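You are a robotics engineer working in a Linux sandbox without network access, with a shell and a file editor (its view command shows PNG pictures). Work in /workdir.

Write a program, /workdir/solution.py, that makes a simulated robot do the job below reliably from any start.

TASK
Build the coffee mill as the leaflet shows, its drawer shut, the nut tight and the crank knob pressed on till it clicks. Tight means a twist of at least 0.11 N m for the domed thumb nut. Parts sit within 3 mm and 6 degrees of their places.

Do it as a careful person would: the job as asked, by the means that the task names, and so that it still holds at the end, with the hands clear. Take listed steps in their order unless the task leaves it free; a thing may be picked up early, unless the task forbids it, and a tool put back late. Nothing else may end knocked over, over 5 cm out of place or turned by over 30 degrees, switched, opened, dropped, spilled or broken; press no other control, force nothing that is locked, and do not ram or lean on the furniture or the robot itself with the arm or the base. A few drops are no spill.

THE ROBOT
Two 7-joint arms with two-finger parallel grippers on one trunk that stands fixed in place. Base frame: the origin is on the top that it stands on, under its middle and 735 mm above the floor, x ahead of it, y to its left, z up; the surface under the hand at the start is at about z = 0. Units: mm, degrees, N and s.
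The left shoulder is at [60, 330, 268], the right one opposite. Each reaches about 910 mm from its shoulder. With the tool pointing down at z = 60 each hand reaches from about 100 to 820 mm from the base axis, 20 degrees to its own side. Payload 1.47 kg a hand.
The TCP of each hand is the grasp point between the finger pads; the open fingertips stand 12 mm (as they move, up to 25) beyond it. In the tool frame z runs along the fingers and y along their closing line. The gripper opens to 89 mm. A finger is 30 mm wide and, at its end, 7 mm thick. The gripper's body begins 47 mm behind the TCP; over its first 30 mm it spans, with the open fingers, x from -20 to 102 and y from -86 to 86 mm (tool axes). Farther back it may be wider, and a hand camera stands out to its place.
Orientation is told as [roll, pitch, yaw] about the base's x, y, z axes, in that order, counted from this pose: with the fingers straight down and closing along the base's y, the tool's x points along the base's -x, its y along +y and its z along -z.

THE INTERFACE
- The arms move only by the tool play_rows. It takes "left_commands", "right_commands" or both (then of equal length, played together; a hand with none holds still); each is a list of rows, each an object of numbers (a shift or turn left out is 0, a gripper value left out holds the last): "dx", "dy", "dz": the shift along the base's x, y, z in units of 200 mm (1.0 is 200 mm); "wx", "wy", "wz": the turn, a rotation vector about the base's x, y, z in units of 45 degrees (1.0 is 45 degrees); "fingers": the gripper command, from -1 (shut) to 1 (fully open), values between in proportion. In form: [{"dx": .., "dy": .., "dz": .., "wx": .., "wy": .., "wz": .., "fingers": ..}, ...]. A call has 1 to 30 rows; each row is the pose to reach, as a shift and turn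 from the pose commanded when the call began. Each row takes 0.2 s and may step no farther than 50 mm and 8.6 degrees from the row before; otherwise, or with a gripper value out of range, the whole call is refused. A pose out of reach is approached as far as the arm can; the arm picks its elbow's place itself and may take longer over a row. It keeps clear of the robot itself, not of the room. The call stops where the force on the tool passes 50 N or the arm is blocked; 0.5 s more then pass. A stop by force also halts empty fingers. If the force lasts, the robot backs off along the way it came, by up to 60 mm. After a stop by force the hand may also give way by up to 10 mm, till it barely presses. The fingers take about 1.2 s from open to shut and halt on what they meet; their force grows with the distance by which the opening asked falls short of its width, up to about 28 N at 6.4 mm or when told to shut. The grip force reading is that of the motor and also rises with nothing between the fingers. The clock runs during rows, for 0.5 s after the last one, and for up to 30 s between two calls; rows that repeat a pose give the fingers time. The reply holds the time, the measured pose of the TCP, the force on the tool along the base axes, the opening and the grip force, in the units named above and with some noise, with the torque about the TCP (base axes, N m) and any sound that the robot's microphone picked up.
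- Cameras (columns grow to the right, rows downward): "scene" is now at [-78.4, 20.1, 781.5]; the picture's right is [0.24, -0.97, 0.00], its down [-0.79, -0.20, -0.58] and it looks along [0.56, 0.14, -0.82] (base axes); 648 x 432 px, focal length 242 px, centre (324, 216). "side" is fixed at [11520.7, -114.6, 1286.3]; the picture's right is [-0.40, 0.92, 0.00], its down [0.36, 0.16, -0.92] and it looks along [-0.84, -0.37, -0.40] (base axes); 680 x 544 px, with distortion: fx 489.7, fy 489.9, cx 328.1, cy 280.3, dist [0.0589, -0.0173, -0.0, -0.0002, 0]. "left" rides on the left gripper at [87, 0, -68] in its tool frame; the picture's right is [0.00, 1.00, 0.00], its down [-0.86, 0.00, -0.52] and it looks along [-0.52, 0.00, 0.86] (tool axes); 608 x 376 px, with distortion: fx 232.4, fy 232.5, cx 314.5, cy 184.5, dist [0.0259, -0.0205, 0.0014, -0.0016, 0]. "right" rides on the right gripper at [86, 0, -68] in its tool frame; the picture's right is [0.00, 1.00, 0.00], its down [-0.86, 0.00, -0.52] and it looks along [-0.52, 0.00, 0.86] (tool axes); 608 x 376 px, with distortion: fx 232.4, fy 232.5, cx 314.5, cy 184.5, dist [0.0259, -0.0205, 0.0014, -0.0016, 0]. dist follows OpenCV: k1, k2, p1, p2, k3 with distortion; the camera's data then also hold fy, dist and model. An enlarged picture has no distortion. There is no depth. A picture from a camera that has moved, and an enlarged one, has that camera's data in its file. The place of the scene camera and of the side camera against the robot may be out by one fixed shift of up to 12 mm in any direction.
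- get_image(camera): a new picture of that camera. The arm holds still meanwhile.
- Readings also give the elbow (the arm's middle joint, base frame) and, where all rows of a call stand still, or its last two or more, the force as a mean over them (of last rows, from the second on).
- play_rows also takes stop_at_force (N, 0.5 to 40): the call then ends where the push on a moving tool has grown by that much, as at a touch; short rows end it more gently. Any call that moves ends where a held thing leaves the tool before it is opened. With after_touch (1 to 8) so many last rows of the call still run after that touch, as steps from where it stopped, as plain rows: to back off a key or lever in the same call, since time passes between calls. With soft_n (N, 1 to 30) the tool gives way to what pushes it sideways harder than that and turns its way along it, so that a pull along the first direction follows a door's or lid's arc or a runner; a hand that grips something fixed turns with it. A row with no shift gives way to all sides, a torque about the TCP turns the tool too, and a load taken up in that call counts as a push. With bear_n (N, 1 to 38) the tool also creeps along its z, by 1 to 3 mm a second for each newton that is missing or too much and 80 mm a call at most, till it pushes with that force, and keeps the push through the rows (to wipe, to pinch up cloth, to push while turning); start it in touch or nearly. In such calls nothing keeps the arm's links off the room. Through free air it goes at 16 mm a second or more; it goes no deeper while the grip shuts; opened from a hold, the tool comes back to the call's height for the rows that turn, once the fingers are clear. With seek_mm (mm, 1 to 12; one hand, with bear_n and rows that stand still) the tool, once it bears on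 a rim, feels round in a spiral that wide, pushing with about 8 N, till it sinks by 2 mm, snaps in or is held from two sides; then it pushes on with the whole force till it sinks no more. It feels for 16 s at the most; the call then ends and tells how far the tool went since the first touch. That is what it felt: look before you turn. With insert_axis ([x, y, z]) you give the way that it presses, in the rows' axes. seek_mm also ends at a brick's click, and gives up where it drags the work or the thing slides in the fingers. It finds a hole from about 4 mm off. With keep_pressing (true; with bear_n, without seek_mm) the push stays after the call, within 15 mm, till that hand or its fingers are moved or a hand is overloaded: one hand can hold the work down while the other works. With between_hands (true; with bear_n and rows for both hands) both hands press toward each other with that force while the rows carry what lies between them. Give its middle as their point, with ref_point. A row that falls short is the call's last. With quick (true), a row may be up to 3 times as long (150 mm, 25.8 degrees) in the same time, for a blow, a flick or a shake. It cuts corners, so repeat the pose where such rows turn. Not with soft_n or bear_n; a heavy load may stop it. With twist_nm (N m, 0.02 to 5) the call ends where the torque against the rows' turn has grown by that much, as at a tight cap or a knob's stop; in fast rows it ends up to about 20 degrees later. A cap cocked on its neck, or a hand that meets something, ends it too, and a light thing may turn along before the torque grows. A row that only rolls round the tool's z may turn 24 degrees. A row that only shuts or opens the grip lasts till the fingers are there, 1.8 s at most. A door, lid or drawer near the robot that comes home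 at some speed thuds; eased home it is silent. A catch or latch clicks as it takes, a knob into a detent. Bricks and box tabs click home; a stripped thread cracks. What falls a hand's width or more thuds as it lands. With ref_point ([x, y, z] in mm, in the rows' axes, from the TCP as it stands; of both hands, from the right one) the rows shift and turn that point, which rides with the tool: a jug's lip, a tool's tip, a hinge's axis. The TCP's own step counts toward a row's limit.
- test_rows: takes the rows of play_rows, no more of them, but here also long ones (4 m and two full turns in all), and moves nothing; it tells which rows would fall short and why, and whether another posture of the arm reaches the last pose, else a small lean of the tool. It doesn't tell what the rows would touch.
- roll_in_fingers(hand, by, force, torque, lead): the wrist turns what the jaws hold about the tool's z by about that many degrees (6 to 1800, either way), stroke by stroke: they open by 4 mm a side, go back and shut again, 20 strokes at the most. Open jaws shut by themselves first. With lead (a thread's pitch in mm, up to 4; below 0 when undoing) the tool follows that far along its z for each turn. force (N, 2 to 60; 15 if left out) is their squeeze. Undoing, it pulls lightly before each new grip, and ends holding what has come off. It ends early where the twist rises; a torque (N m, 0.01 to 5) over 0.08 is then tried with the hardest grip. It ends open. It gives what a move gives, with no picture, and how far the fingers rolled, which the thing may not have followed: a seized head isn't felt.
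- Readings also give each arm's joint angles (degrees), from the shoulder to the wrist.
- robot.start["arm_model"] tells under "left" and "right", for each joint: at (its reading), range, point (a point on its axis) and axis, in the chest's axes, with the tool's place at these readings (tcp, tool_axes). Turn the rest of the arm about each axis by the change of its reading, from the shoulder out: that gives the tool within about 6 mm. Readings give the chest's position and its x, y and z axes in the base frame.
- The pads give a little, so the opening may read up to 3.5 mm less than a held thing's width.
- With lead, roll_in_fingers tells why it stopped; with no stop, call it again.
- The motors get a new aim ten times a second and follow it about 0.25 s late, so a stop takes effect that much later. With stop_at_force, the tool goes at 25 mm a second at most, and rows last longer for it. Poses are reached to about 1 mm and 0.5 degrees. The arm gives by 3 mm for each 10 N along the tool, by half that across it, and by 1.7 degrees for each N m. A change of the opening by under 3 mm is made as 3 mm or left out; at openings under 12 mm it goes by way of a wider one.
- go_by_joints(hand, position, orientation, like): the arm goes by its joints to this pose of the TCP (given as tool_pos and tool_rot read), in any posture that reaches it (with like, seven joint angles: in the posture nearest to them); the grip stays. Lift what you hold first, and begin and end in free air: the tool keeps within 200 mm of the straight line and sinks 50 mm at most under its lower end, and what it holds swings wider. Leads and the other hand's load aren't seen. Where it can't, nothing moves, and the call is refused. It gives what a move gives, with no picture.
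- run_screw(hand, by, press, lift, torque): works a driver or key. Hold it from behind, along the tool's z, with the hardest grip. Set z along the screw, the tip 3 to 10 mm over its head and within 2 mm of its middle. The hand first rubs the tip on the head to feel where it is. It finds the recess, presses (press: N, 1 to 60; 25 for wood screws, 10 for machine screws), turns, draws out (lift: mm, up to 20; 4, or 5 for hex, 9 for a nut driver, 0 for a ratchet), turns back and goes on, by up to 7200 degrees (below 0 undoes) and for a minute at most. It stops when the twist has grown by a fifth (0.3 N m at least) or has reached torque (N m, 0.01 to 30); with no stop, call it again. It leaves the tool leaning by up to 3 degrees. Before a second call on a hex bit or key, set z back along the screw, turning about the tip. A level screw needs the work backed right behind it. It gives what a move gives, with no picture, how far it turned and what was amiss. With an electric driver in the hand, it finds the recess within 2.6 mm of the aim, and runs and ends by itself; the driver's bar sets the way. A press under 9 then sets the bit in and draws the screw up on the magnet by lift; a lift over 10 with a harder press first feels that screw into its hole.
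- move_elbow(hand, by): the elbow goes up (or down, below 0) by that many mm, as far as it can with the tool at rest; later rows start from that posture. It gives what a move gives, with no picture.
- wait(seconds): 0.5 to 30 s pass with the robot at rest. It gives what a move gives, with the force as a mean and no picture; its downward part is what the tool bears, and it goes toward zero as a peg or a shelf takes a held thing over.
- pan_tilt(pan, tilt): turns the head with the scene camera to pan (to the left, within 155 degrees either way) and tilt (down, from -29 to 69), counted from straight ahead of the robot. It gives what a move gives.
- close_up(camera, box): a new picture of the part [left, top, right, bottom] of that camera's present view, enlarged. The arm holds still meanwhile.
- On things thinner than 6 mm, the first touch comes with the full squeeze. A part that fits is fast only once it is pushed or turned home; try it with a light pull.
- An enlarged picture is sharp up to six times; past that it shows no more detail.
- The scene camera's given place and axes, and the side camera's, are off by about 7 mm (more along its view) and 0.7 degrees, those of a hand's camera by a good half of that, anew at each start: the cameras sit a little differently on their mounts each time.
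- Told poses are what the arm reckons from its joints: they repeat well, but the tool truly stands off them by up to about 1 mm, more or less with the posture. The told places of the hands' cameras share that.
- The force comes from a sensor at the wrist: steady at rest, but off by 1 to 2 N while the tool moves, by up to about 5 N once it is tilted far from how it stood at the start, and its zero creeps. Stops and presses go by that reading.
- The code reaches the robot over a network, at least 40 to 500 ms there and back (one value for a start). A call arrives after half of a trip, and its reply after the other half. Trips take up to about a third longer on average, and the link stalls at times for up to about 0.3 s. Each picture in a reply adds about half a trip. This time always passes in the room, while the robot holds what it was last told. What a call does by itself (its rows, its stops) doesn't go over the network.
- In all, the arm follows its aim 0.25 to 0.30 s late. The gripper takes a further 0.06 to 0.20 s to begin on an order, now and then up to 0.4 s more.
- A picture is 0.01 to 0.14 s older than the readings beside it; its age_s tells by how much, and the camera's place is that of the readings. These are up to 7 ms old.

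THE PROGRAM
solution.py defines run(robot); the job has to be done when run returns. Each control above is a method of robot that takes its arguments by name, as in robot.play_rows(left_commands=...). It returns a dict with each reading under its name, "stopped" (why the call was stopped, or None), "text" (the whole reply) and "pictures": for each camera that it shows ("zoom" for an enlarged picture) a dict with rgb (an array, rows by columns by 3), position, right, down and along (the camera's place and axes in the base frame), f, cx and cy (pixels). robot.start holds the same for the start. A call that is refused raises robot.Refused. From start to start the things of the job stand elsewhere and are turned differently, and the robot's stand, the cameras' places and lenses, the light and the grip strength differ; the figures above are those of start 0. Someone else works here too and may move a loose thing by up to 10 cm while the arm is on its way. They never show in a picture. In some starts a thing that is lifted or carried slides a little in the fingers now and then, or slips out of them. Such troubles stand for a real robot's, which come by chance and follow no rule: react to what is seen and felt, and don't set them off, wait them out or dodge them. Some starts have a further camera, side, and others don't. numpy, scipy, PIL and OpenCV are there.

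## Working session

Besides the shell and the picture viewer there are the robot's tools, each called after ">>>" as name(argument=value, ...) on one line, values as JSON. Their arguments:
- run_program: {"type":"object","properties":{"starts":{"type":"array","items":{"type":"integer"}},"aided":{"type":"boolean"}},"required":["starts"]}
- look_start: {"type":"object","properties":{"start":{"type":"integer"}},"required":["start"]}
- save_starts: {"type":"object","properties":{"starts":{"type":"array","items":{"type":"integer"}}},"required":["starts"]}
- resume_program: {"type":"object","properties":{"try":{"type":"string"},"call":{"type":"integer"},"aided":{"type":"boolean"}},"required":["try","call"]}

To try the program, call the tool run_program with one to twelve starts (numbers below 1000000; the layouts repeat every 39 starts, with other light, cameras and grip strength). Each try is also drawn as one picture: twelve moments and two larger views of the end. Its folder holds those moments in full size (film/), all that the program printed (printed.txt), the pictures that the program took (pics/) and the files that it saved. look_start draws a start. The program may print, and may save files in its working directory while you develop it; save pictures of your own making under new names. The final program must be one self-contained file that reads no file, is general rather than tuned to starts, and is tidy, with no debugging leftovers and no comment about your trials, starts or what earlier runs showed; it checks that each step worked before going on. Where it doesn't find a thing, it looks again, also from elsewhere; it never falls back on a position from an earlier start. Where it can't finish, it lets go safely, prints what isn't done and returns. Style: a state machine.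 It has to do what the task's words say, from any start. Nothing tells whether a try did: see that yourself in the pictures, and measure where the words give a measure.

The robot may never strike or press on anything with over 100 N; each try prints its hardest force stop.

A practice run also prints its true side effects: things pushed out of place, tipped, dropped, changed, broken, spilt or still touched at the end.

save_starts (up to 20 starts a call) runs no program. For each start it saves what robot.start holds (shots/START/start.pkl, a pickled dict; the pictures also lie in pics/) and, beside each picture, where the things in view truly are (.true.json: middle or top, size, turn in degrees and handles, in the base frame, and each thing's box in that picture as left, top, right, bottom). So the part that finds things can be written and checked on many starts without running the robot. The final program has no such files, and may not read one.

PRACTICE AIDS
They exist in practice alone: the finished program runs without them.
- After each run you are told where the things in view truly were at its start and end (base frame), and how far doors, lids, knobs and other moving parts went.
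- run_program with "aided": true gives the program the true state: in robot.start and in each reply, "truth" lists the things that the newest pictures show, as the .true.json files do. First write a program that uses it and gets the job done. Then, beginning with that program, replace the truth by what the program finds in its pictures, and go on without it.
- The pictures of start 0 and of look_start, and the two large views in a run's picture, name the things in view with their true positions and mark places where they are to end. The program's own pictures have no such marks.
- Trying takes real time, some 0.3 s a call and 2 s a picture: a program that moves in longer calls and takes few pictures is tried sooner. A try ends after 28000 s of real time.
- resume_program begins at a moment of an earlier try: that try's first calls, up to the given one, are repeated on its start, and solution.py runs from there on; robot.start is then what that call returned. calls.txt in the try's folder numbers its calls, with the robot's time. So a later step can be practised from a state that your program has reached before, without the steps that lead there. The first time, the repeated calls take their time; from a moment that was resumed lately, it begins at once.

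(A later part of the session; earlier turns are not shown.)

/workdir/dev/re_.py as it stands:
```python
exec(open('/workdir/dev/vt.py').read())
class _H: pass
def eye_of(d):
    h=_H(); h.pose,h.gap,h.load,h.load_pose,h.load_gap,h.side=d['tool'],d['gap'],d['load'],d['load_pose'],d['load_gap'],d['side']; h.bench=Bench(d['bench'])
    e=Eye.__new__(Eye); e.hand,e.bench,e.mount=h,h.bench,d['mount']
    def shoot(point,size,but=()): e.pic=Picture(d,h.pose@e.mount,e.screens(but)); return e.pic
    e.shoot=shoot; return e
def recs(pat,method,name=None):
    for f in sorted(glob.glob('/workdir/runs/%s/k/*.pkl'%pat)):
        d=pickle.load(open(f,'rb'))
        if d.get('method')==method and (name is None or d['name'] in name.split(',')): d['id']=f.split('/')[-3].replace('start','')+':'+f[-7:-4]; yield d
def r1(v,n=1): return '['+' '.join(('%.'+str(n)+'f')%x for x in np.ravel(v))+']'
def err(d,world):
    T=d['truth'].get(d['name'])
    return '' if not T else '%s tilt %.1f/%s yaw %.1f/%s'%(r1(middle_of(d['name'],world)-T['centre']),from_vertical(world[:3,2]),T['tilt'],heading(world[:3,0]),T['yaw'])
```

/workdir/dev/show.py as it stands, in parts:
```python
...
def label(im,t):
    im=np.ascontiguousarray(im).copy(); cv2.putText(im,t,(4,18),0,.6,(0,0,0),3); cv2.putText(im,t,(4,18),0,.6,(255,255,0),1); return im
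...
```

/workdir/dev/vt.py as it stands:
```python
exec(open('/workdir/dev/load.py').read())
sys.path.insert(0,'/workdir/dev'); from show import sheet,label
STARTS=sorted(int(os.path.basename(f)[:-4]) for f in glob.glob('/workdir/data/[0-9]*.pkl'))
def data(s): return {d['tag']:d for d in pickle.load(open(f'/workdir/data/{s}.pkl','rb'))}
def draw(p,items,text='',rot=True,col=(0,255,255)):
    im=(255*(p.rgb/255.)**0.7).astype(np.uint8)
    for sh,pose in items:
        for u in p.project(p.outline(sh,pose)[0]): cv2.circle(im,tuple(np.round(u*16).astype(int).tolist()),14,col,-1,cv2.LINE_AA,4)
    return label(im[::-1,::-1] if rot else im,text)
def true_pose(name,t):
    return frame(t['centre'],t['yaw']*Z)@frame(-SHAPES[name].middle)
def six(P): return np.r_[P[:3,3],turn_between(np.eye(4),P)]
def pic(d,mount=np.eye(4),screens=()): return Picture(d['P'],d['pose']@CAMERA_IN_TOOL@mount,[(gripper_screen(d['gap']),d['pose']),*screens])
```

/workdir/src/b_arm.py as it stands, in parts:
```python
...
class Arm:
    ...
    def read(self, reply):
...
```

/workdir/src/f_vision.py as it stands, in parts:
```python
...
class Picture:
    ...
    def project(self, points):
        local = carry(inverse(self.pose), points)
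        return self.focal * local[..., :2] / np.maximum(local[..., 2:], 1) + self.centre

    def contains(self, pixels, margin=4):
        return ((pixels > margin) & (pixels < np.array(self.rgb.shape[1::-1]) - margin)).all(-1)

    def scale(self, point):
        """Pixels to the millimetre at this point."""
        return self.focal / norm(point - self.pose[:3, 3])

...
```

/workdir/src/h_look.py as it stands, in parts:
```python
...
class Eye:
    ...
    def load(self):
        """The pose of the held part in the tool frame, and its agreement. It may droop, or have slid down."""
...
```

```bash
cd /workdir; echo 57; grep -v '^    ' runs/040_start57/log.txt | sed -n '1,60p' | cut -c1-200
```

```text
57
FIND_BOARD None call 0 t0 real 0 cpu 1
FIND_CASE None call 6 t10 real 15 cpu 3
  P2 case case 1.00 [545.3 -153.2 9.0] y0.1 t0.0  | err [0.3 -0.4 0.0] true y0.0 t0 0.6s
SURVEY None call 12 t20 real 29 cpu 4
  survey drawer [269 -273] spindle [385 -108] cone [206 -83] ring burr [358 -166] hopper [705 -137] lid [890 -68] setting ring [646 -328] crank [432 -320] knob [770 -296]
CHOOSE None call 21 t38 real 193 cpu 33
PLAN None call 21 t38 real 193 cpu 33
LOCATE nut call 21 t38 real 193 cpu 33
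  P6 candidates nut 0.48 [468 -341 19] t0 0.30 [398 -134 19] t0 0.28 [414 -314 19] t0 0.13 [648 -392 10] t0 true [628.0, -383.0, 19.0] 0
  P7 loose nut 0.00 [465.0 -343.8 9.0] y0.0 t0.0  | err [-163.0 39.2 0.0] true y-180.0 t0 0.0s
  P8 candidates nut 0.48 [468 -341 19] t0 0.30 [398 -134 19] t0 0.29 [414 -314 19] t0 0.17 [648 -392 10] t0 true [628.0, -383.0, 19.0] 0
  P9 loose nut 0.00 [466.5 -341.8 9.0] y0.0 t0.0  | err [-161.5 41.2 0.0] true y-180.0 t0 0.0s
  P10 candidates nut 0.45 [665 -146 19] t0 0.32 [465 -341 19] t0 0.31 [662 -134 19] t0 0.16 [621 -392 10] t0 true [628.0, -383.0, 19.0] 0
  P11 loose nut 0.00 [666.3 -145.5 9.0] y0.0 t0.0  | err [38.3 237.5 0.0] true y-180.0 t0 0.0s
  P12 candidates nut 0.29 [167 93 19] t0 0.27 [621 -419 10] t0 0.27 [597 -389 19] t0 0.26 [606 -392 10] t0 true [628.0, -383.0, 19.0] 0
  P13 candidates nut 0.45 [935 -8 19] t0 0.42 [872 -113 19] t0 0.36 [845 -260 19] t0 0.32 [941 -14 10] t0 true [628.0, -383.0, 19.0] 0
  P14 loose nut 0.00 [932.1 -12.6 9.0] y0.0 t0.0  | err [304.1 370.4 0.0] true y-180.0 t0 0.0s
  P15 loose nut 0.00 [870.2 -107.7 9.0] y0.0 t0.0  | err [242.2 275.3 0.0] true y-180.0 t0 0.0s
  P16 candidates nut 0.43 [465 -344 19] t0 0.29 [386 -134 19] t0 0.26 [320 -309 19] t0 0.09 [480 -392 10] t0 true [628.0, -383.0, 19.0] 0
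  P17 loose nut 0.69 [462.0 -347.8 9.0] y0.0 t0.0  | err [-166.0 35.2 0.0] true y-180.0 t0 0.4s
  P19 loose nut 0.00 [459.0 -344.8 9.0] y0.0 t0.0  | err [-169.0 38.2 0.0] true y-180.0 t0 0.0s
  P20 loose nut 0.00 [466.7 -337.8 20.2] y-150.0 t88.0  | err [-170.0 40.2 1.5] true y-180.0 t0 0.0s
  P21 loose nut 0.00 [459.0 -342.8 29.0] y180.0 t180.0  | err [-169.0 40.2 0.0] true y-180.0 t0 0.0s
  P22 candidates nut 0.49 [860 -110 19] t0 0.46 [695 -167 19] t0 0.39 [674 -158 19] t0 0.09 [621 -392 10] t0 true [628.0, -383.0, 19.0] 0
  P23 loose nut 0.00 [856.7 -104.7 9.0] y0.0 t0.0  | err [228.7 278.3 0.0] true y-180.0 t0 0.0s
  P24 loose nut 0.00 [694.3 -165.0 9.0] y0.0 t0.0  | err [66.3 218.0 0.0] true y-180.0 t0 0.0s
  P25 candidates nut 0.43 [336 -389 19] t0 0.32 [236 -306 19] t0 0.29 [339 -392 10] t0 0.27 [128 162 10] t0 true [628.0, -383.0, 19.0] 0
  P26 loose nut 0.00 [331.6 -389.0 9.0] y0.0 t0.0  | err [-296.4 -6.0 0.0] true y-180.0 t0 0.0s
  P27 candidates nut 0.36 [239 -237 19] t0 0.33 [279 -372 19] t0 0.31 [318 -372 19] t0 0.18 [206 177 10] t0 true [628.0, -383.0, 19.0] 0
  P28 candidates nut 0.46 [887 -119 19] t0 0.39 [725 -161 19] t0 0.28 [854 -101 19] t0 0.13 [879 -392 10] t0 true [628.0, -383.0, 19.0] 0
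  P29 loose nut 0.00 [892.2 -114.7 9.0] y0.0 t0.0  | err [264.2 268.3 0.0] true y-180.0 t0 0.0s
  P30 candidates nut 0.39 [845 -230 19] t0 0.31 [906 -374 19] t0 0.26 [863 -107 19] t0 0.19 [861 -392 10] t0 true [628.0, -383.0, 19.0] 0
## LOCATE: the nut was not found
RECOVER nut call 83 t168 real 390 cpu 56
CHOOSE nut call 83 t168 real 390 cpu 56
PLAN nut call 83 t168 real 390 cpu 56
  plan drawer aside tilt 20>20 lift 0.0 w 59 79 [] at [266 -273 52] to [264 -151 52]
PICK drawer call 83 t168 real 411 cpu 61
  P31 loose drawer 0.84 [234.3 -271.6 9.3] y-93.0 t0.1  | err [0.4 -0.4 0.1] true y-93.0 t0 0.7s
SET_ASIDE drawer call 92 t196 real 441 cpu 62
LOCATE drawer call 97 t208 real 461 cpu 63
  P32 candidates drawer 0.93 [266 -150 34] t0 0.92 [266 -150 34] t180 0.71 [275 -132 34] t0 0.41 [-22 30 25] t180 true [265.0, -149.0, 34.0] 0
  P33 loose drawer 0.81 [248.6 -177.8 9.1] y-30.3 t0.0  | err [0.9 0.7 -0.1] true y-30.0 t0 0.7s
  P34 loose drawer 0.95 [248.5 -178.0 58.4] y149.7 t180.0  | err [0.7 0.5 -0.3] true y-30.0 t0 0.6s
  P35 loose drawer 0.59 [296.0 -96.5 9.0] y149.8 t0.1  | err [13.8 23.0 -0.2] true y-30.0 t0 0.6s
  P36 loose drawer 0.32 [-56.0 29.9 49.5] y90.1 t180.0  | err [-286.8 179.0 -9.2] true y-30.0 t0 0.6s
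  P38 loose drawer 0.85 [248.2 -178.4 9.3] y-30.2 t0.2  | err [0.4 0.2 -0.0] true y-30.0 t0 0.6s
  P39 loose drawer 0.53 [226.7 -167.7 48.6] y138.4 t101.4  | err [-0.1 -1.1 11.1] true y-30.0 t0 0.7s
  P40 loose drawer 0.57 [269.9 -193.1 44.7] y-114.1 t90.0  | err [1.8 -2.0 10.8] true y-30.0 t0 0.7s
  P41 loose drawer 0.90 [248.0 -178.4 58.6] y149.7 t179.9  | err [0.3 0.1 -0.3] true y-30.0 t0 0.6s
PLAN drawer call 119 t252 real 585 cpu 96
  plan drawer final tilt 0>-0 lift 69 w 59 79 [] at [259 -160 53] to [545 -253 65]
PICK drawer call 119 t252 real 586 cpu 97
  P42 loose drawer 0.78 [247.9 -178.3 9.4] y-30.1 t0.0  | err [0.1 0.3 0.2] true y-30.0 t0 0.7s
ALIGN drawer call 128 t288 real 609 cpu 98
  P43 load drawer 0.59 [467.1 -220.1 139.0] y-0.2 t2.7 moved [-0.2 -0.3 2.4] [-0.0 -2.7 0.5] | err [0.1 0.2 1.1] true y0.0 t3 2.1s
  P44 case case 0.98 [545.6 -152.5 9.0] y0.0 t0.0  | err [0.6 0.2 0.0] true y0.0 t0 0.7s
INSERT drawer call 138 t304 real 643 cpu 102
CHECK drawer call 146 t320 real 663 cpu 102
  P45 case case 0.98 [545.2 -152.8 9.0] y0.1 t0.0  | err [0.2 -0.0 0.0] true y0.0 t0 0.6s
```

```bash
cd /workdir; n=$(grep -n 'Done: tighten' runs/040_start59/log.txt | cut -d: -f1); tail -n +$n runs/040_start59/log.txt | head -95 | cut -c1-190
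```

```text
## Done: tighten the nut
CHOOSE nut call 332 t786 real 1666 cpu 166
PLAN nut call 332 t786 real 1666 cpu 166
  plan knob final tilt 7>-67 lift 0.0 w 27 47 [] at [349 310 39] to [485 165 208]
PICK knob call 332 t786 real 1671 cpu 170
    333 l play1 t792 [359.8 439.5 418.0] [0 -0 -160] F [0.5 -0.6 -0.7] g 47.3 
    334 l go_b t793 [360.5 313.1 103.3] [7 -7 147] F [0.3 -0.7 -0.5] g 47.3 
  P62 loose knob 0.85 [324.2 322.1 15.8] y-38.7 t76.1  | err [-1.1 0.6 -1.0] true y60.0 t77 0.6s
    337 l play1 t796 [357.6 317.1 101.7] [9 -6 146] F [0.7 -0.9 -0.5] g 47.3 
    338 l play14f t799 [346.6 312.4 38.2] [9 -6 146] F [0.7 -1.6 0.9] g 46.9 
    339 l play5 t801 [346.4 312.5 38.2] [9 -6 146] F [0.3 -0.4 0.1] g 47.3 
    340 l play1 t803 [346.7 312.5 38.4] [9 -6 146] F [-0.4 -0.8 2.8] g 26.5 
    341 l play5f t804 [346.8 312.5 57.7] [9 -6 146] F [0.5 -0.8 -0.9] g 26.5 
ALIGN knob call 341 t804 real 1689 cpu 170
    342 l go_b t808 [470.5 179.2 258.4] [17 58 69] F [0.0 -1.2 -1.0] g 26.5 
    343 l play3 t809 [482.4 165.8 269.2] [-19 66 27] F [0.5 -1.2 -1.4] g 26.5 
  P63 load knob 0.97 [475.0 153.5 239.8] y-125.1 t7.5 moved [-0.2 -0.1 -0.4] [1.7 0.1 -1.7] | err [-0.1 0.2 -1.9] true y-37.0 t8 1.7s
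  P64 crank crank 0.91 [553.2 151.8 177.9] y178.7 t7.0  | err [0.9 1.1 0.8] true y179.0 t1 0.7s
    348 l play1 t815 [483.1 168.1 250.1] [-21 65 23] F [0.5 -1.1 -1.4] g 26.5 
INSERT knob call 348 t815 real 1707 cpu 173
    349 l play3f t816 [482.5 168.2 238.3] [-21 65 23] F [0.6 -1.0 -1.5] g 26.5 
    350 l play5 t818 [482.5 168.5 238.2] [-21 65 23] F [0.7 -1.0 -1.2] g 26.5 
    351 l play12f t820 [482.4 168.7 230.0] [-21 65 23] F [0.4 -1.2 -1.0] g 26.5 TOUCH
    352 l play1 t821 [482.6 168.3 233.5] [-21 65 23] F [0.4 -1.1 -1.2] g 26.5 
    353 l play5 t822 [483.5 169.4 233.4] [-21 65 23] F [0.2 -1.4 -1.2] g 26.5 
    354 l play9f t824 [483.5 169.1 229.5] [-21 65 23] F [0.2 -1.0 -1.5] g 26.5 TOUCH
    355 l play1 t824 [483.2 169.2 232.8] [-21 65 23] F [0.3 -1.3 -1.4] g 26.5 
    356 l play5 t826 [481.9 167.8 232.4] [-21 65 23] F [0.5 -1.1 -1.2] g 26.5 
    357 l play9f t828 [481.7 167.8 228.6] [-21 65 23] F [0.4 -1.3 -0.4] g 26.5 TOUCH
    358 l play1 t828 [481.7 167.7 231.6] [-21 65 23] F [0.3 -1.1 -1.4] g 26.5 
    359 l play5 t830 [481.6 169.1 231.4] [-21 65 23] F [0.5 -1.2 -1.6] g 26.5 
    360 l play8f t831 [481.4 168.8 228.3] [-21 65 23] F [0.4 -1.2 -0.2] g 26.5 TOUCH
    361 l play1 t832 [482.5 169.2 231.6] [-21 65 23] F [0.4 -1.1 -1.1] g 26.5 
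    362 l play5 t834 [483.3 168.0 231.2] [-21 65 23] F [0.4 -1.1 -1.2] g 26.5 
    363 l play8f t835 [483.1 167.7 228.2] [-21 65 23] F [0.6 -1.0 -1.1] g 26.5 TOUCH
    364 l play1 t836 [483.1 167.9 231.5] [-21 65 23] F [0.5 -1.2 -1.5] g 26.5 
    365 l play5 t838 [484.1 169.6 231.5] [-21 65 23] F [0.2 -1.4 -1.3] g 26.5 
    366 l play8f t839 [483.9 169.6 228.0] [-21 65 23] F [0.5 -1.3 -0.6] g 25.8 TOUCH
    367 l play1 t840 [483.7 169.7 230.8] [-21 65 23] F [0.3 -1.3 -1.2] g 25.8 
    368 l play5 t841 [480.6 167.4 230.5] [-21 65 23] F [0.2 -1.0 -1.1] g 25.8 
    369 l play8f t843 [480.4 167.3 228.1] [-21 65 23] F [0.4 -1.3 -0.4] g 25.8 TOUCH
    370 l play1 t844 [481.3 167.2 231.0] [-21 65 23] F [0.3 -1.3 -1.4] g 25.8 
    371 l play5 t845 [482.5 170.2 231.1] [-21 65 23] F [0.3 -1.3 -1.2] g 25.8 
    372 l play8f t847 [482.3 170.0 227.4] [-21 65 23] F [0.7 -1.3 -0.7] g 25.8 TOUCH
    373 l play1 t848 [482.1 170.0 230.3] [-21 65 23] F [0.5 -1.4 -1.4] g 25.8 
    374 l play5 t849 [482.7 166.9 230.0] [-21 65 23] F [0.6 -1.4 -1.1] g 25.8 
    375 l play8f t850 [482.4 166.7 227.2] [-21 65 23] F [0.5 -1.2 -0.3] g 25.8 TOUCH
    376 l play1 t851 [482.4 166.7 230.4] [-21 65 23] F [0.5 -1.2 -1.4] g 25.8 
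    377 l play5 t853 [484.0 168.9 230.3] [-21 65 23] F [0.7 -1.4 -1.4] g 25.8 
    378 l play8f t854 [483.6 168.8 226.9] [-21 65 23] F [0.7 -1.2 -0.2] g 25.8 TOUCH
    379 l play1 t855 [483.9 168.8 230.0] [-21 65 23] F [0.2 -1.1 -1.3] g 25.8 
    380 l play5 t857 [480.4 168.5 230.1] [-21 65 23] F [0.5 -1.6 -1.3] g 25.8 
    381 l play8f t858 [480.3 168.2 226.9] [-21 65 23] F [0.2 -1.2 -0.4] g 25.8 TOUCH
    382 l play1 t859 [481.4 168.2 230.2] [-21 65 23] F [0.1 -1.2 -1.3] g 25.8 
    383 l play5 t861 [484.7 170.5 229.9] [-21 65 23] F [0.2 -1.5 -1.1] g 25.8 
    384 l play8f t862 [484.6 170.3 226.2] [-21 65 23] F [0.8 -1.6 -0.7] g 25.8 TOUCH
    385 l play1 t863 [484.4 170.4 229.3] [-21 65 23] F [0.3 -1.3 -1.3] g 25.8 
    386 l play5 t864 [479.7 166.6 229.3] [-21 65 23] F [0.5 -1.2 -1.3] g 25.8 
    387 l play7f t866 [479.6 166.5 227.2] [-21 65 23] F [0.6 -1.2 -0.5] g 25.8 TOUCH
    388 l play1 t867 [480.4 166.6 230.4] [-21 65 23] F [0.5 -1.5 -1.2] g 25.8 
    389 l play5 t868 [481.0 170.0 229.9] [-21 65 23] F [0.4 -1.1 -1.4] g 25.8 
    390 l play8f t870 [480.9 169.8 226.0] [-21 65 23] F [0.5 -1.4 -0.5] g 25.8 TOUCH
    391 l play1 t871 [481.0 169.9 229.2] [-21 65 23] F [0.6 -1.5 -1.2] g 25.8 
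    392 l play5 t872 [484.0 167.5 228.7] [-21 65 23] F [0.7 -1.2 -1.0] g 25.8 
    393 l play7f t874 [483.7 167.2 226.5] [-21 65 23] F [0.6 -1.2 -0.1] g 25.8 TOUCH
    394 l play1 t874 [483.9 167.1 229.6] [-21 65 23] F [0.5 -1.3 -1.1] g 25.8 
    395 l play5 t876 [483.7 171.3 229.3] [-21 65 23] F [0.5 -1.4 -0.9] g 25.8 
    396 l play7f t878 [483.2 170.9 224.7] [-21 65 23] F [0.5 -1.1 -0.7] g 25.8 TOUCH
    397 l play1 t879 [483.3 170.9 224.8] [-21 65 23] F [0.5 -1.2 -1.1] g 46.9 
    398 l play3 t880 [524.9 214.2 250.1] [-21 65 23] F [0.6 -1.4 -1.1] g 46.9 
CHECK knob call 398 t880 real 1838 cpu 174
    399 l go_b t886 [475.3 240.2 334.4] [0 -40 -90] F [1.0 -1.2 -0.9] g 46.9 
  P65 case case 0.76 [555.4 156.3 9.0] y-179.7 t0.0  | err [0.4 3.6 0.0] true y-180.0 t0 0.5s
  P66 seated knob 0.54 [473.9 162.7 189.5] y178.7 t6.3  | err [-51.9 -30.7 87.9] true y-53.0 t77 0.4s
## Done: put on the knob
CHOOSE knob call 403 t886 real 1847 cpu 175
CLICK knob call 403 t886 real 1847 cpu 175
    404 l go_b t893 [555.1 250.8 319.6] [-0 30 90] F [0.6 -1.0 -0.4] g 46.9 
  P67 case case 0.91 [555.7 152.2 9.0] y180.0 t0.0  | err [0.7 -0.6 0.0] true y-180.0 t0 0.5s
  P68 crank crank 0.91 [551.2 150.0 177.9] y-173.5 t8.9  | err [0.2 -0.6 -0.6] true y-173.0 t3 0.6s
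    409 l play1 t898 [555.1 250.8 319.7] [-0 30 90] F [0.7 -0.9 -0.7] g 79.6 
    410 l go_b t900 [485.1 216.1 239.7] [86 5 168] F [1.2 -1.2 -1.3] g 79.6 
    411 l play2 t901 [484.8 216.6 199.9] [90 0 170] F [1.7 -1.4 -0.6] g 79.6 
    412 l play1 t902 [484.6 216.5 199.9] [90 0 170] F [1.5 -1.2 -0.6] g 79.6 
    413 l play14f t905 [472.8 152.5 199.6] [90 0 170] F [1.5 -1.2 -0.9] g 79.6 
    414 l play1 t907 [472.9 152.5 199.6] [90 0 170] F [1.6 -1.3 -1.3] g 49.6 
    415 l play1 t908 [473.7 153.1 199.4] [90 -0 170] F [2.5 -1.4 -0.8] g 25.5 
    416 l play1 t910 [473.4 152.7 199.9] [90 -0 170] F [1.4 -0.7 -0.9] g 79.9 
    417 l play3 t911 [484.8 217.0 200.1] [90 -0 170] F [1.8 -1.5 -0.9] g 79.9 
## CLICK: the knob did not click
RECOVER knob call 417 t911 real 1882 cpu 176
CHOOSE knob call 417 t911 real 1882 cpu 176
CLICK knob call 417 t911 real 1882 cpu 176
    418 l play3 t913 [484.7 216.6 259.5] [90 -0 170] F [1.3 -1.2 -0.9] g 79.9 
    419 l go_b t914 [468.0 191.5 319.6] [72 -18 160] F [0.9 -1.2 -1.0] g 79.9 
```

```bash
cd /workdir; python3 dev/v.py 040_59 3 0.75 63 64 66 68; cp /tmp/a.png /tmp/a1.png; python3 dev/v.py 040_57 3 0.8 6 12 16; cat dev/v.py
```

```text
import sys,cv2,glob,numpy as np
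run=sys.argv[1]; d=glob.glob('/workdir/runs/%s'%run.replace('_','_start'))[0]; cols=int(sys.argv[2]); sc=float(sys.argv[3])
ims=[cv2.resize(cv2.imread('%s/v/%03d.jpg'%(d,int(n))),(int(608*sc),int(378*sc)),interpolation=cv2.INTER_AREA) for n in sys.argv[4:]]
while len(ims)%cols: ims.append(ims[0]*0)
cv2.imwrite('/tmp/a.png',np.vstack([np.hstack(ims[i:i+cols]) for i in range(0,len(ims),cols)]))
```

View /tmp/a1.png

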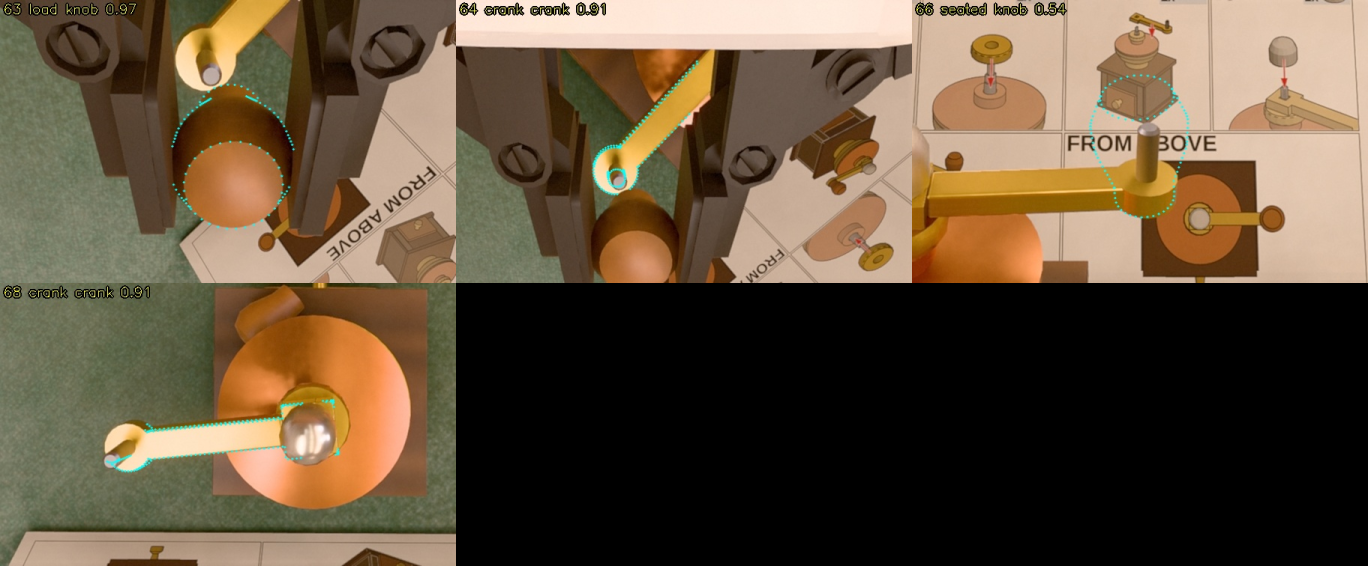

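View /tmp/a.png

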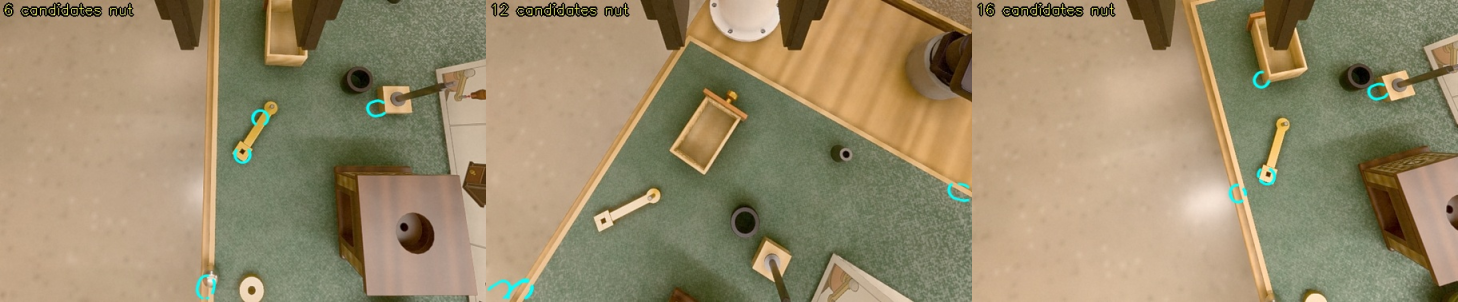

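```bash
cd /workdir; cat > /tmp/t.py <<'E'
exec(open('/workdir/dev/re_.py').read())
ims=[]
for f in sorted(glob.glob('/workdir/runs/040_start57/k/*.pkl')):
    d=pickle.load(open(f,'rb')); e=eye_of(d); p=e.shoot(0,0); c=np.array([628,-383,19.]); u=p.project(c[None])[0]
    if p.contains(u,25) and len(ims)<8:
        s=p.scale(c); M=np.array([[6/s,0,120-6/s*u[0]],[0,6/s,120-6/s*u[1]]])*1.0; M[:, :2]*=.5; M[:,2]=120-M[0,0]*u
        ims.append(label(cv2.warpAffine(p.rgb.astype(np.uint8),M,(240,240),flags=cv2.INTER_CUBIC),f[-7:-4]))
cv2.imwrite('/tmp/a.png',np.hstack(ims)[...,::-1])
E
python3 /tmp/t.py; n=$(grep -n 'Done: put on the setting' runs/040_start62/log.txt | cut -d: -f1); tail -n +$n runs/040_start62/log.txt | head -120 | grep -v 'go_b\|CHOOSE\|RECOVER' | cut -c1-190
```

```text
## Done: put on the setting ring
PLAN setting ring call 337 t741 real 1380 cpu 185
  plan crank final tilt -10>-10 lift 0.0 w 22.0 42.0 [] at [792 -330 38] to [551 -204 207]
PICK crank call 337 t741 real 1381 cpu 186
    338 r play1 t748 [545.1 -286.7 302.1] [-0 -40 90] F [0.5 1.8 0.2] g 41.7 
  P67 loose crank 0.68 [783.7 -330.0 9.0] y170.2 t0.0  | err [-0.3 1.6 -4.5] true y170.0 t29 0.6s
## PICK: the crank is not as it was seen
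PLAN crank call 341 t751 real 1389 cpu 187
LOCATE crank call 341 t751 real 1389 cpu 187
  P68 candidates crank 0.79 [748 -325 22] t0 0.70 [748 -325 22] t0 0.69 [751 -316 20] t90 0.46 [865 -445 11] t90 true [746.0, -325.0, 26.0] 29
  P69 loose crank 0.83 [785.8 -329.4 9.0] y170.6 t0.0  | err [1.7 1.9 -4.5] true y170.0 t29 0.7s
  P70 loose crank 0.63 [705.5 -315.9 9.0] y-9.8 t0.0  | err [-2.5 2.5 -4.5] true y170.0 t29 0.7s
  P71 loose crank 0.52 [715.9 -311.1 20.0] y-23.4 t90.0  | err [10.2 10.0 -6.0] true y170.0 t29 0.7s
  P72 loose crank 0.31 [902.2 -436.0 11.0] y-180.0 t90.0  | err [117.6 -123.5 -15.0] true y170.0 t29 0.7s
  P74 loose crank 0.74 [783.7 -328.6 12.0] y170.2 t11.9  | err [-0.9 0.4 -2.3] true y170.0 t29 0.7s
  P75 loose crank 0.45 [783.3 -331.7 16.4] y165.6 t28.7  | err [-0.4 8.2 -9.5] true y170.0 t29 0.6s
  P76 loose crank 0.89 [783.0 -327.4 14.4] y170.3 t30.0  | err [-2.0 -2.0 -0.7] true y170.0 t29 0.7s
  P77 loose crank 0.49 [781.5 -338.1 20.0] y166.7 t90.0  | err [0.8 8.0 -6.0] true y170.0 t29 0.6s
  P78 loose crank 0.51 [707.6 -321.6 20.0] y-10.7 t90.0  | err [1.8 8.5 -6.0] true y170.0 t29 0.7s
PLAN crank call 365 t788 real 1477 cpu 212
  plan crank final tilt 0>-0 lift 0.0 w 11.4 31.4 [] at [741 -334 38] to [504 -204 205]
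PICK crank call 365 t788 real 1477 cpu 212
    366 r play1 t808 [743.9 -325.5 168.1] [0 -10 30] F [0.8 1.6 0.6] g 31.6 
  P79 loose crank 0.94 [784.3 -326.4 14.4] y170.4 t30.0  | err [-0.8 -1.1 -0.8] true y170.0 t29 0.7s
    370 r play1 t816 [737.0 -364.9 93.6] [-30 -0 170] F [0.5 1.8 0.3] g 31.6 
    371 r play13f t820 [742.2 -333.9 40.5] [-30 -0 170] F [0.1 1.6 1.0] g 31.6 TOUCH
## PICK: the fingers met something on their way in
    372 r play1 t822 [742.3 -334.5 40.6] [-30 -0 170] F [0.2 2.9 1.7] g 41.7 
    373 r play3 t823 [736.9 -365.3 94.0] [-30 -0 170] F [0.5 1.8 0.4] g 41.7 
PLAN crank call 373 t823 real 1496 cpu 213
LOCATE crank call 373 t823 real 1496 cpu 213
  P80 candidates crank 0.79 [748 -325 22] t0 0.71 [748 -325 22] t0 0.66 [751 -316 20] t90 0.45 [868 -445 11] t90 true [746.0, -325.0, 26.0] 29
  P81 loose crank 0.83 [785.6 -330.2 9.0] y169.8 t0.0  | err [1.6 1.7 -4.5] true y170.0 t29 0.6s
  P82 loose crank 0.66 [705.8 -316.1 9.0] y-9.9 t0.0  | err [-2.2 2.3 -4.5] true y170.0 t29 0.6s
  P83 loose crank 0.59 [714.7 -323.7 58.1] y-9.5 t90.4  | err [2.1 8.4 10.3] true y170.0 t29 0.6s
  P84 loose crank 0.31 [904.6 -436.4 11.0] y-180.0 t90.0  | err [120.1 -123.9 -15.0] true y170.0 t29 0.6s
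  P86 loose crank 0.73 [783.9 -328.9 11.8] y170.1 t11.2  | err [-0.7 0.4 -2.6] true y170.0 t29 0.6s
  P87 loose crank 0.46 [782.0 -332.8 19.5] y164.8 t33.8  | err [-1.1 8.5 -8.7] true y170.0 t29 0.6s
  P88 loose crank 0.88 [783.0 -327.5 14.4] y170.4 t30.0  | err [-2.0 -2.2 -0.7] true y170.0 t29 0.6s
  P89 loose crank 0.48 [708.9 -314.0 20.0] y-10.6 t90.0  | err [-1.5 -8.4 -6.0] true y170.0 t29 0.7s
  P90 loose crank 0.49 [707.5 -321.9 20.0] y-10.6 t90.0  | err [1.7 8.2 -6.0] true y170.0 t29 0.6s
PLAN crank call 397 t857 real 1567 cpu 237
  plan crank final tilt -20>-20 lift 0.0 w 11.4 31.4 [] at [750 -337 40] to [512 -204 208]
PICK crank call 397 t857 real 1567 cpu 237
    398 r play1 t876 [743.4 -325.2 167.1] [0 -10 30] F [0.5 1.6 0.5] g 31.6 
  P91 loose crank 0.96 [784.3 -326.0 14.3] y170.7 t29.9  | err [-0.7 -0.9 -0.8] true y170.0 t29 0.7s
    402 r play1 t884 [724.2 -361.9 93.2] [-32 17 161] F [0.6 1.9 0.5] g 31.6 
    403 r play14f t888 [750.3 -335.7 43.9] [-32 17 161] F [1.2 2.7 1.3] g 31.6 TOUCH
## PICK: the fingers met something on their way in
    404 r play1 t890 [750.2 -337.3 43.2] [-32 17 160] F [1.1 2.7 2.0] g 41.7 
    405 r play3 t891 [723.6 -362.0 92.3] [-32 17 160] F [0.2 1.9 0.4] g 41.7 
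PLAN crank call 405 t891 real 1585 cpu 238
LOCATE crank call 405 t891 real 1585 cpu 238
  P92 candidates crank 0.82 [748 -325 22] t0 0.72 [748 -325 22] t0 0.67 [751 -316 20] t90 0.45 [856 -445 11] t90 true [746.0, -325.0, 26.0] 29
  P93 loose crank 0.84 [785.7 -330.3 9.0] y169.7 t0.0  | err [1.7 1.6 -4.5] true y170.0 t29 0.6s
  P94 loose crank 0.66 [705.8 -316.1 9.0] y-9.9 t0.0  | err [-2.2 2.3 -4.5] true y170.0 t29 0.6s
  P95 loose crank 0.53 [716.0 -311.4 20.0] y-23.5 t90.0  | err [10.3 9.8 -6.0] true y170.0 t29 0.6s
  P96 loose crank 0.30 [892.9 -436.5 11.0] y180.0 t90.0  | err [108.3 -124.0 -15.0] true y170.0 t29 0.5s
  P98 loose crank 0.74 [783.9 -328.8 12.0] y170.1 t11.5  | err [-0.7 0.5 -2.6] true y170.0 t29 0.6s
  P99 loose crank 0.46 [782.4 -332.6 19.2] y165.2 t33.3  | err [-0.8 8.5 -8.1] true y170.0 t29 0.6s
  P100 loose crank 0.89 [783.2 -327.6 14.4] y170.2 t29.9  | err [-1.8 -2.1 -0.7] true y170.0 t29 0.6s
  P101 loose crank 0.56 [767.3 -337.0 32.9] y179.5 t76.9  | err [-11.5 0.4 27.1] true y170.0 t29 0.6s
  P102 loose crank 0.50 [707.6 -321.6 20.0] y-10.9 t90.0  | err [1.9 8.4 -6.0] true y170.0 t29 0.5s
PLAN crank call 429 t925 real 1656 cpu 262
  plan crank final tilt 10>10 lift 0.0 w 11.4 31.4 [] at [749 -336 39] to [512 -204 206]
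PICK crank call 429 t925 real 1656 cpu 262
    430 r play1 t944 [743.8 -325.6 167.7] [0 -10 30] F [0.3 1.5 0.4] g 31.6 
  P103 loose crank 0.93 [783.6 -326.2 14.2] y170.4 t29.9  | err [-1.4 -1.0 -0.8] true y170.0 t29 0.6s
    434 r play1 t950 [733.7 -364.3 94.0] [30 -8 -15] F [0.4 1.8 0.4] g 31.6 
    435 r play14f t954 [750.0 -336.3 42.3] [30 -8 -15] F [0.2 1.6 0.5] g 31.3 TOUCH
## PICK: the fingers met something on their way in
    436 r play1 t955 [749.0 -336.5 42.9] [30 -8 -15] F [1.0 2.3 1.6] g 41.1 
    437 r play3 t957 [733.0 -364.3 94.0] [30 -8 -15] F [0.6 1.6 0.2] g 41.1 
PLAN crank call 437 t957 real 1671 cpu 262
LOCATE crank call 437 t957 real 1671 cpu 262
  P104 candidates crank 0.81 [748 -325 22] t0 0.71 [748 -325 22] t0 0.66 [751 -316 20] t90 0.43 [862 -445 11] t90 true [746.0, -325.0, 26.0] 29
  P105 loose crank 0.84 [785.9 -330.4 9.0] y169.8 t0.0  | err [1.9 1.4 -4.5] true y170.0 t29 0.6s
  P106 loose crank 0.65 [706.1 -316.3 9.0] y-9.9 t0.0  | err [-1.9 2.1 -4.5] true y170.0 t29 0.6s
  P107 loose crank 0.54 [708.4 -322.6 20.0] y-9.6 t90.0  | err [2.5 8.3 -6.0] true y170.0 t29 0.6s
  P108 loose crank 0.31 [895.3 -436.6 11.0] y180.0 t90.0  | err [110.7 -124.1 -15.0] true y170.0 t29 0.6s
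  P110 loose crank 0.75 [784.0 -328.3 11.5] y169.9 t13.0  | err [-0.9 0.8 -3.8] true y170.0 t29 0.5s
  P111 loose crank 0.46 [782.1 -332.5 19.7] y165.0 t33.4  | err [-1.1 8.6 -7.8] true y170.0 t29 0.5s
  P112 loose crank 0.89 [783.0 -327.1 14.4] y170.4 t30.0  | err [-2.0 -1.8 -0.7] true y170.0 t29 0.5s
  P113 loose crank 0.48 [709.0 -313.6 20.0] y-10.6 t90.0  | err [-1.4 -8.0 -6.0] true y170.0 t29 0.5s
  P114 loose crank 0.49 [714.6 -322.7 20.0] y-10.7 t90.0  | err [8.8 7.4 -6.0] true y170.0 t29 0.5s
PLAN crank call 461 t992 real 1741 cpu 285
  plan crank final tilt 0>-0 lift 0.0 w 11.4 31.4 [] at [741 -334 38] to [504 -204 205]
PICK crank call 461 t992 real 1741 cpu 285
    462 r play1 t1010 [744.0 -325.4 166.9] [0 -10 30] F [0.8 1.6 0.3] g 31.3 
  P115 loose crank 0.94 [784.5 -326.4 14.4] y170.3 t30.0  | err [-0.6 -1.1 -0.8] true y170.0 t29 0.5s
    466 r play1 t1018 [736.8 -364.7 94.2] [-30 0 170] F [0.6 1.8 0.4] g 31.3 
    467 r play13f t1022 [742.5 -334.0 40.5] [-30 -0 170] F [0.7 1.9 0.9] g 31.3 TOUCH
## PICK: the fingers met something on their way in
    468 r play1 t1024 [742.6 -334.3 40.9] [-30 0 170] F [1.4 2.5 1.6] g 41.1 
    469 r play3 t1025 [737.0 -365.8 94.5] [-30 0 170] F [0.7 1.8 0.4] g 41.1 
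PLAN crank call 469 t1025 real 1758 cpu 286
```

View /tmp/a.png

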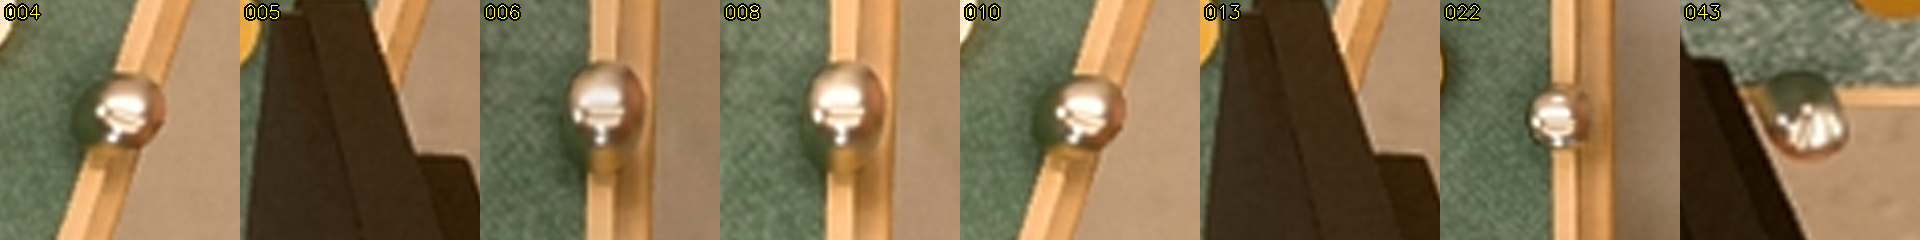

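```bash
cd /workdir; grep -v 'go_b\|CHOOSE\|RECOVER' runs/040_start60/log.txt | sed -n '8,200p' | cut -c1-175 | grep -v 'loose .* 0\.[0-5]' | head -90
```

```text
  survey drawer [701 234] spindle [716 109] cone [889 97] ring burr [825 336] hopper [405 117] lid [233 38] setting ring [328 308] crank [512 353] nut [271 276] knob [251 194]
PLAN None call 21 t31 real 173 cpu 33
  plan crank aside tilt 10>10 lift 0.0 w 22.0 42.0 [] at [487 320 37] to [375 269 37]
PICK crank call 21 t31 real 213 cpu 40
    22 l play1 t63 [232.9 268.6 335.0] [0 20 150] F [-0.1 0.3 -0.1] g 42.0 
  P6 loose crank 0.88 [486.9 324.6 9.0] y52.5 t0.0  | err [1.3 1.2 -0.5] true y52.0 t0 0.6s
    26 l play1 t68 [492.9 331.6 100.4] [0 -10 -127] F [0.1 0.1 0.3] g 42.0 
    27 l play14f t72 [485.5 323.0 36.7] [0 -10 -128] F [0.1 -0.1 0.2] g 42.0 
    28 l play5 t73 [485.4 322.6 36.7] [0 -10 -128] F [-0.2 0.2 0.1] g 42.0 
    29 l play1 t74 [485.5 322.6 36.7] [0 -10 -128] F [-0.6 0.2 1.2] g 22.1 
    30 l play5f t76 [485.7 323.5 57.2] [0 -10 -127] F [-0.1 0.1 -0.6] g 22.1 
SET_ASIDE crank call 30 t76 real 252 cpu 41
## SET_ASIDE: the crank slipped out of the fingers
    32 l play1 t80 [431.2 289.6 77.2] [0 -9 -154] F [0.0 0.3 0.1] g 42.4 
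LOCATE crank call 32 t80 real 257 cpu 41
  P7 candidates crank 0.89 [472 306 22] t0 0.74 [472 306 22] t0 0.64 [466 312 20] t90 0.48 [319 393 11] t90 true [470.0, 307.0, 22.0] 0
  P8 loose crank 1.00 [437.4 288.6 9.0] y27.5 t0.0  | err [1.6 -0.7 -0.5] true y28.0 t0 0.6s
  P13 loose crank 0.88 [436.3 290.1 9.0] y27.6 t0.0  | err [0.4 1.0 -0.5] true y28.0 t0 0.7s
  P15 loose crank 0.85 [436.4 289.5 14.5] y25.9 t30.0  | err [-1.6 5.0 3.3] true y28.0 t0 0.7s
  P16 loose crank 0.61 [434.5 293.1 20.0] y30.2 t90.0  | err [4.1 -5.3 -2.0] true y28.0 t0 0.6s
  P17 loose crank 0.62 [438.4 286.2 20.0] y29.7 t90.0  | err [-4.3 9.2 -2.0] true y28.0 t0 0.7s
PLAN crank call 56 t107 real 334 cpu 64
  plan drawer final tilt 0>-0 lift 48 w 59 79 [] at [713 238 53] to [556 233 65]
PICK drawer call 56 t107 real 338 cpu 65
    57 l play1 t122 [467.7 308.8 167.3] [0 -10 -30] F [-0.3 -0.1 0.3] g 79.6 
  P18 loose drawer 0.83 [732.0 245.5 8.8] y109.5 t0.0  | err [0.7 2.1 -0.4] true y109.0 t0 0.7s
    61 l play1 t128 [711.9 238.7 118.0] [0 -0 -161] F [-0.4 0.3 0.1] g 79.6 
    62 l play13f t131 [712.3 238.6 52.3] [0 -0 -161] F [-0.1 0.6 0.0] g 79.6 
    63 l play5 t133 [712.4 238.6 52.7] [0 -0 -161] F [-0.1 0.6 0.2] g 79.6 
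    64 l play1 t135 [712.5 238.6 53.4] [-0 0 -161] F [0.2 0.1 0.4] g 4.0 
## PICK: the fingers closed to 4.0 mm on the drawer
    65 l play1 t136 [712.4 238.7 52.2] [-0 0 -161] F [0.1 0.3 0.1] g 14.1 
    66 l play3 t138 [712.4 238.6 118.2] [-0 0 -161] F [0.3 0.0 0.0] g 14.1 
PLAN drawer call 66 t138 real 358 cpu 66
LOCATE drawer call 66 t138 real 358 cpu 66
  P19 candidates drawer 0.87 [718 210 34] t0 0.82 [715 210 34] t180 0.76 [712 216 45] t90 0.31 [859 411 25] t180 true [715.0, 209.0, 34.0] 0
  P20 loose drawer 0.75 [748.6 220.9 9.0] y109.2 t0.1  | err [1.4 0.6 -0.2] true y109.0 t0 0.7s
  P21 loose drawer 0.96 [748.6 221.5 58.4] y-71.0 t179.8  | err [1.3 1.3 -0.3] true y109.0 t0 0.7s
  P22 loose drawer 0.62 [750.0 203.2 45.0] y-74.9 t90.4  | err [-5.5 6.1 10.8] true y109.0 t0 0.7s
  P24 loose drawer 0.78 [746.5 221.6 8.7] y109.3 t0.3  | err [-0.7 1.3 -0.3] true y109.0 t0 0.7s
  P25 loose drawer 0.66 [749.9 205.8 44.9] y21.5 t90.0  | err [-5.5 9.2 10.8] true y109.0 t0 0.7s
  P27 loose drawer 0.74 [747.4 221.8 56.4] y-70.8 t177.1  | err [1.2 2.2 -4.0] true y109.0 t0 0.6s
PLAN drawer call 86 t173 real 517 cpu 97
  plan drawer final tilt 0>-0 lift 48 w 59 79 [] at [727 215 53] to [556 233 65]
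PICK drawer call 86 t173 real 518 cpu 98
    87 l play1 t186 [703.2 206.1 196.3] [0 -10 15] F [0.2 0.2 0.1] g 78.8 
    89 l play1 t192 [727.3 215.2 117.5] [-0 -0 -161] F [-0.3 0.5 -0.2] g 78.8 
  P28 loose drawer 0.83 [747.2 221.8 8.7] y109.3 t0.2  | err [0.0 1.5 -0.5] true y109.0 t0 0.7s
    92 l play1 t194 [727.5 215.0 118.0] [-0 -0 -161] F [-0.1 0.0 0.3] g 78.8 
    93 l play13f t197 [727.4 215.1 52.3] [-0 -0 -161] F [-0.3 0.4 -0.1] g 78.8 
    94 l play5 t199 [727.4 215.0 52.6] [-0 -0 -161] F [0.0 0.1 0.1] g 78.8 
    95 l play1 t201 [727.4 214.8 52.8] [-0 -0 -161] F [0.1 0.0 0.3] g 59.2 
    96 l play5f t202 [728.1 215.0 72.6] [-0 -0 -161] F [-0.3 0.1 -0.6] g 59.2 
ALIGN drawer call 96 t202 real 542 cpu 99
## ALIGN: the drawer twisted in the fingers
Traceback (most recent call last):
  File "solution.py", line 2027, in run
    try: job.run(state)
         ~~~~~~~^^^^^^^
  File "solution.py", line 1439, in run
    state = getattr(self, state.name.lower())()
  File "solution.py", line 1992, in g
    out=f(self)
  File "solution.py", line 1899, in recover
    self.put_down()
    ~~~~~~~~~~~~~^^
  File "solution.py", line 1908, in put_down
    self.set_aside(100)
    ~~~~~~~~~~~~~~^^^^^
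TypeError: _state.<locals>.g() takes 1 positional argument but 2 were given

END t204 real 546 cpu 99
```

```bash
cd /workdir; cat dev/st.py; python3 dev/st.py 037 040 2>&1 | cut -c1-200
```

```text
import sys,glob,re,collections
D=collections.defaultdict(list)
for f in sorted(sum([glob.glob('/workdir/runs/%s*/log.txt'%p) for p in sys.argv[1:]],[])):
    st=''; run=f.split('/')[-2].replace('start','')
    for l in open(f):
        if l[0].isupper(): st=l.split()[0]
        m=re.match(r'  P(\d+) (loose|load|seated|spindle|crank|case) ([a-z ]+) (-?\d\.\d\d)',l)
        if m and st!='LOCATE': D[m[2]+' '+m[3]].append((float(m[4]),run+':'+m[1]))
for k in sorted(D):
    v=sorted(D[k]); print('%-22s n%d med %.2f'%(k,len(v),v[len(v)//2][0]),*['%.2f(%s)'%x for x in v[:4]])
case case              n540 med 0.97 0.67(037_19:64) 0.74(040_54:116) 0.75(037_9:90) 0.76(037_19:104)
crank crank            n112 med 0.89 0.76(037_6:99) 0.77(037_9:89) 0.78(037_10:65) 0.78(040_54:115)
load cone              n19 med 0.98 0.94(037_19:28) 0.94(040_52:33) 0.96(040_61:32) 0.97(037_10:21)
load crank             n20 med 0.96 0.62(037_19:59) 0.63(037_19:56) 0.88(040_50:70) 0.90(037_10:49)
load drawer            n20 med 0.63 0.44(037_8:19) 0.47(040_46:7) 0.52(040_55:28) 0.53(037_6:21)
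load hopper            n19 med 0.90 0.70(037_27:109) 0.86(040_61:43) 0.89(040_46:50) 0.89(040_50:53)
load knob              n17 med 0.93 0.85(037_8:86) 0.87(037_19:94) 0.89(037_6:98) 0.90(040_46:81)
load lid               n19 med 0.97 0.81(037_9:54) 0.82(037_10:37) 0.83(040_52:49) 0.85(040_55:66)
load nut               n17 med 0.97 0.92(040_55:84) 0.94(037_19:86) 0.95(037_10:55) 0.95(040_59:55)
load ring burr         n20 med 0.87 0.80(040_55:56) 0.81(037_10:27) 0.82(040_51:47) 0.83(037_27:104)
load setting ring      n19 med 0.88 0.84(040_55:72) 0.85(037_10:43) 0.85(037_27:119) 0.85(040_56:69)
load spindle           n19 med 0.86 0.82(040_51:36) 0.84(037_19:23) 0.84(037_9:23) 0.84(040_54:43)
loose cone             n22 med 0.89 0.09(040_46:29) 0.78(037_14:49) 0.79(040_46:38) 0.84(040_57:69)
loose crank            n41 med 0.94 0.58(037_19:55) 0.68(040_62:67) 0.69(037_27:47) 0.73(037_27:48)
loose drawer           n23 med 0.76 0.66(037_27:72) 0.68(040_46:6) 0.68(040_55:27) 0.69(040_50:27)
loose hopper           n19 med 0.99 0.98(037_4:39) 0.98(040_57:90) 0.99(037_10:31) 0.99(037_14:60)
loose knob             n29 med 0.94 0.79(037_9:87) 0.79(040_61:81) 0.84(040_61:88) 0.85(040_59:62)
loose lid              n22 med 0.96 0.91(037_19:43) 0.92(040_62:55) 0.94(037_4:44) 0.94(037_6:29)
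loose nut              n22 med 0.93 0.75(037_14:83) 0.80(037_4:62) 0.82(040_55:83) 0.83(040_50:75)
loose ring burr        n25 med 0.87 0.09(037_9:33) 0.81(037_27:103) 0.81(037_27:28) 0.81(040_54:68)
loose setting ring     n20 med 0.90 0.83(040_56:68) 0.84(040_55:71) 0.85(040_51:62) 0.86(040_62:61)
loose spindle          n19 med 0.84 0.72(037_19:22) 0.74(040_59:15) 0.77(040_61:26) 0.79(037_14:44)
seated cone            n19 med 0.98 0.96(040_50:46) 0.97(037_9:32) 0.97(040_56:51) 0.98(037_10:25)
seated crank           n21 med 0.94 0.31(037_19:65) 0.39(037_19:63) 0.44(037_19:67) 0.92(040_50:74)
seated drawer          n84 med 0.85 0.74(040_55:35) 0.75(040_55:31) 0.75(040_56:40) 0.76(040_55:33)
seated hopper          n19 med 0.81 0.78(037_9:52) 0.79(040_50:56) 0.79(040_51:55) 0.79(040_57:94)
seated knob            n17 med 0.99 0.54(040_59:66) 0.96(037_19:97) 0.97(037_14:111) 0.98(037_9:91)
seated lid             n19 med 0.85 0.79(040_55:70) 0.80(040_50:62) 0.80(040_54:84) 0.81(040_56:67)
seated nut             n17 med 0.95 0.83(037_19:90) 0.90(040_61:70) 0.91(037_4:67) 0.92(040_59:59)
seated ring burr       n21 med 0.96 0.35(040_54:65) 0.55(040_54:67) 0.92(040_61:41) 0.95(037_14:59)
seated setting ring    n19 med 0.83 0.77(037_19:54) 0.77(040_59:47) 0.78(040_61:58) 0.80(040_50:68)
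seated spindle         n19 med 0.82 0.72(040_46:28) 0.74(040_56:45) 0.78(037_19:26) 0.78(037_9:26)
spindle spindle        n94 med 0.91 0.74(037_9:74) 0.75(037_6:92) 0.76(037_19:52) 0.79(040_46:75)
```

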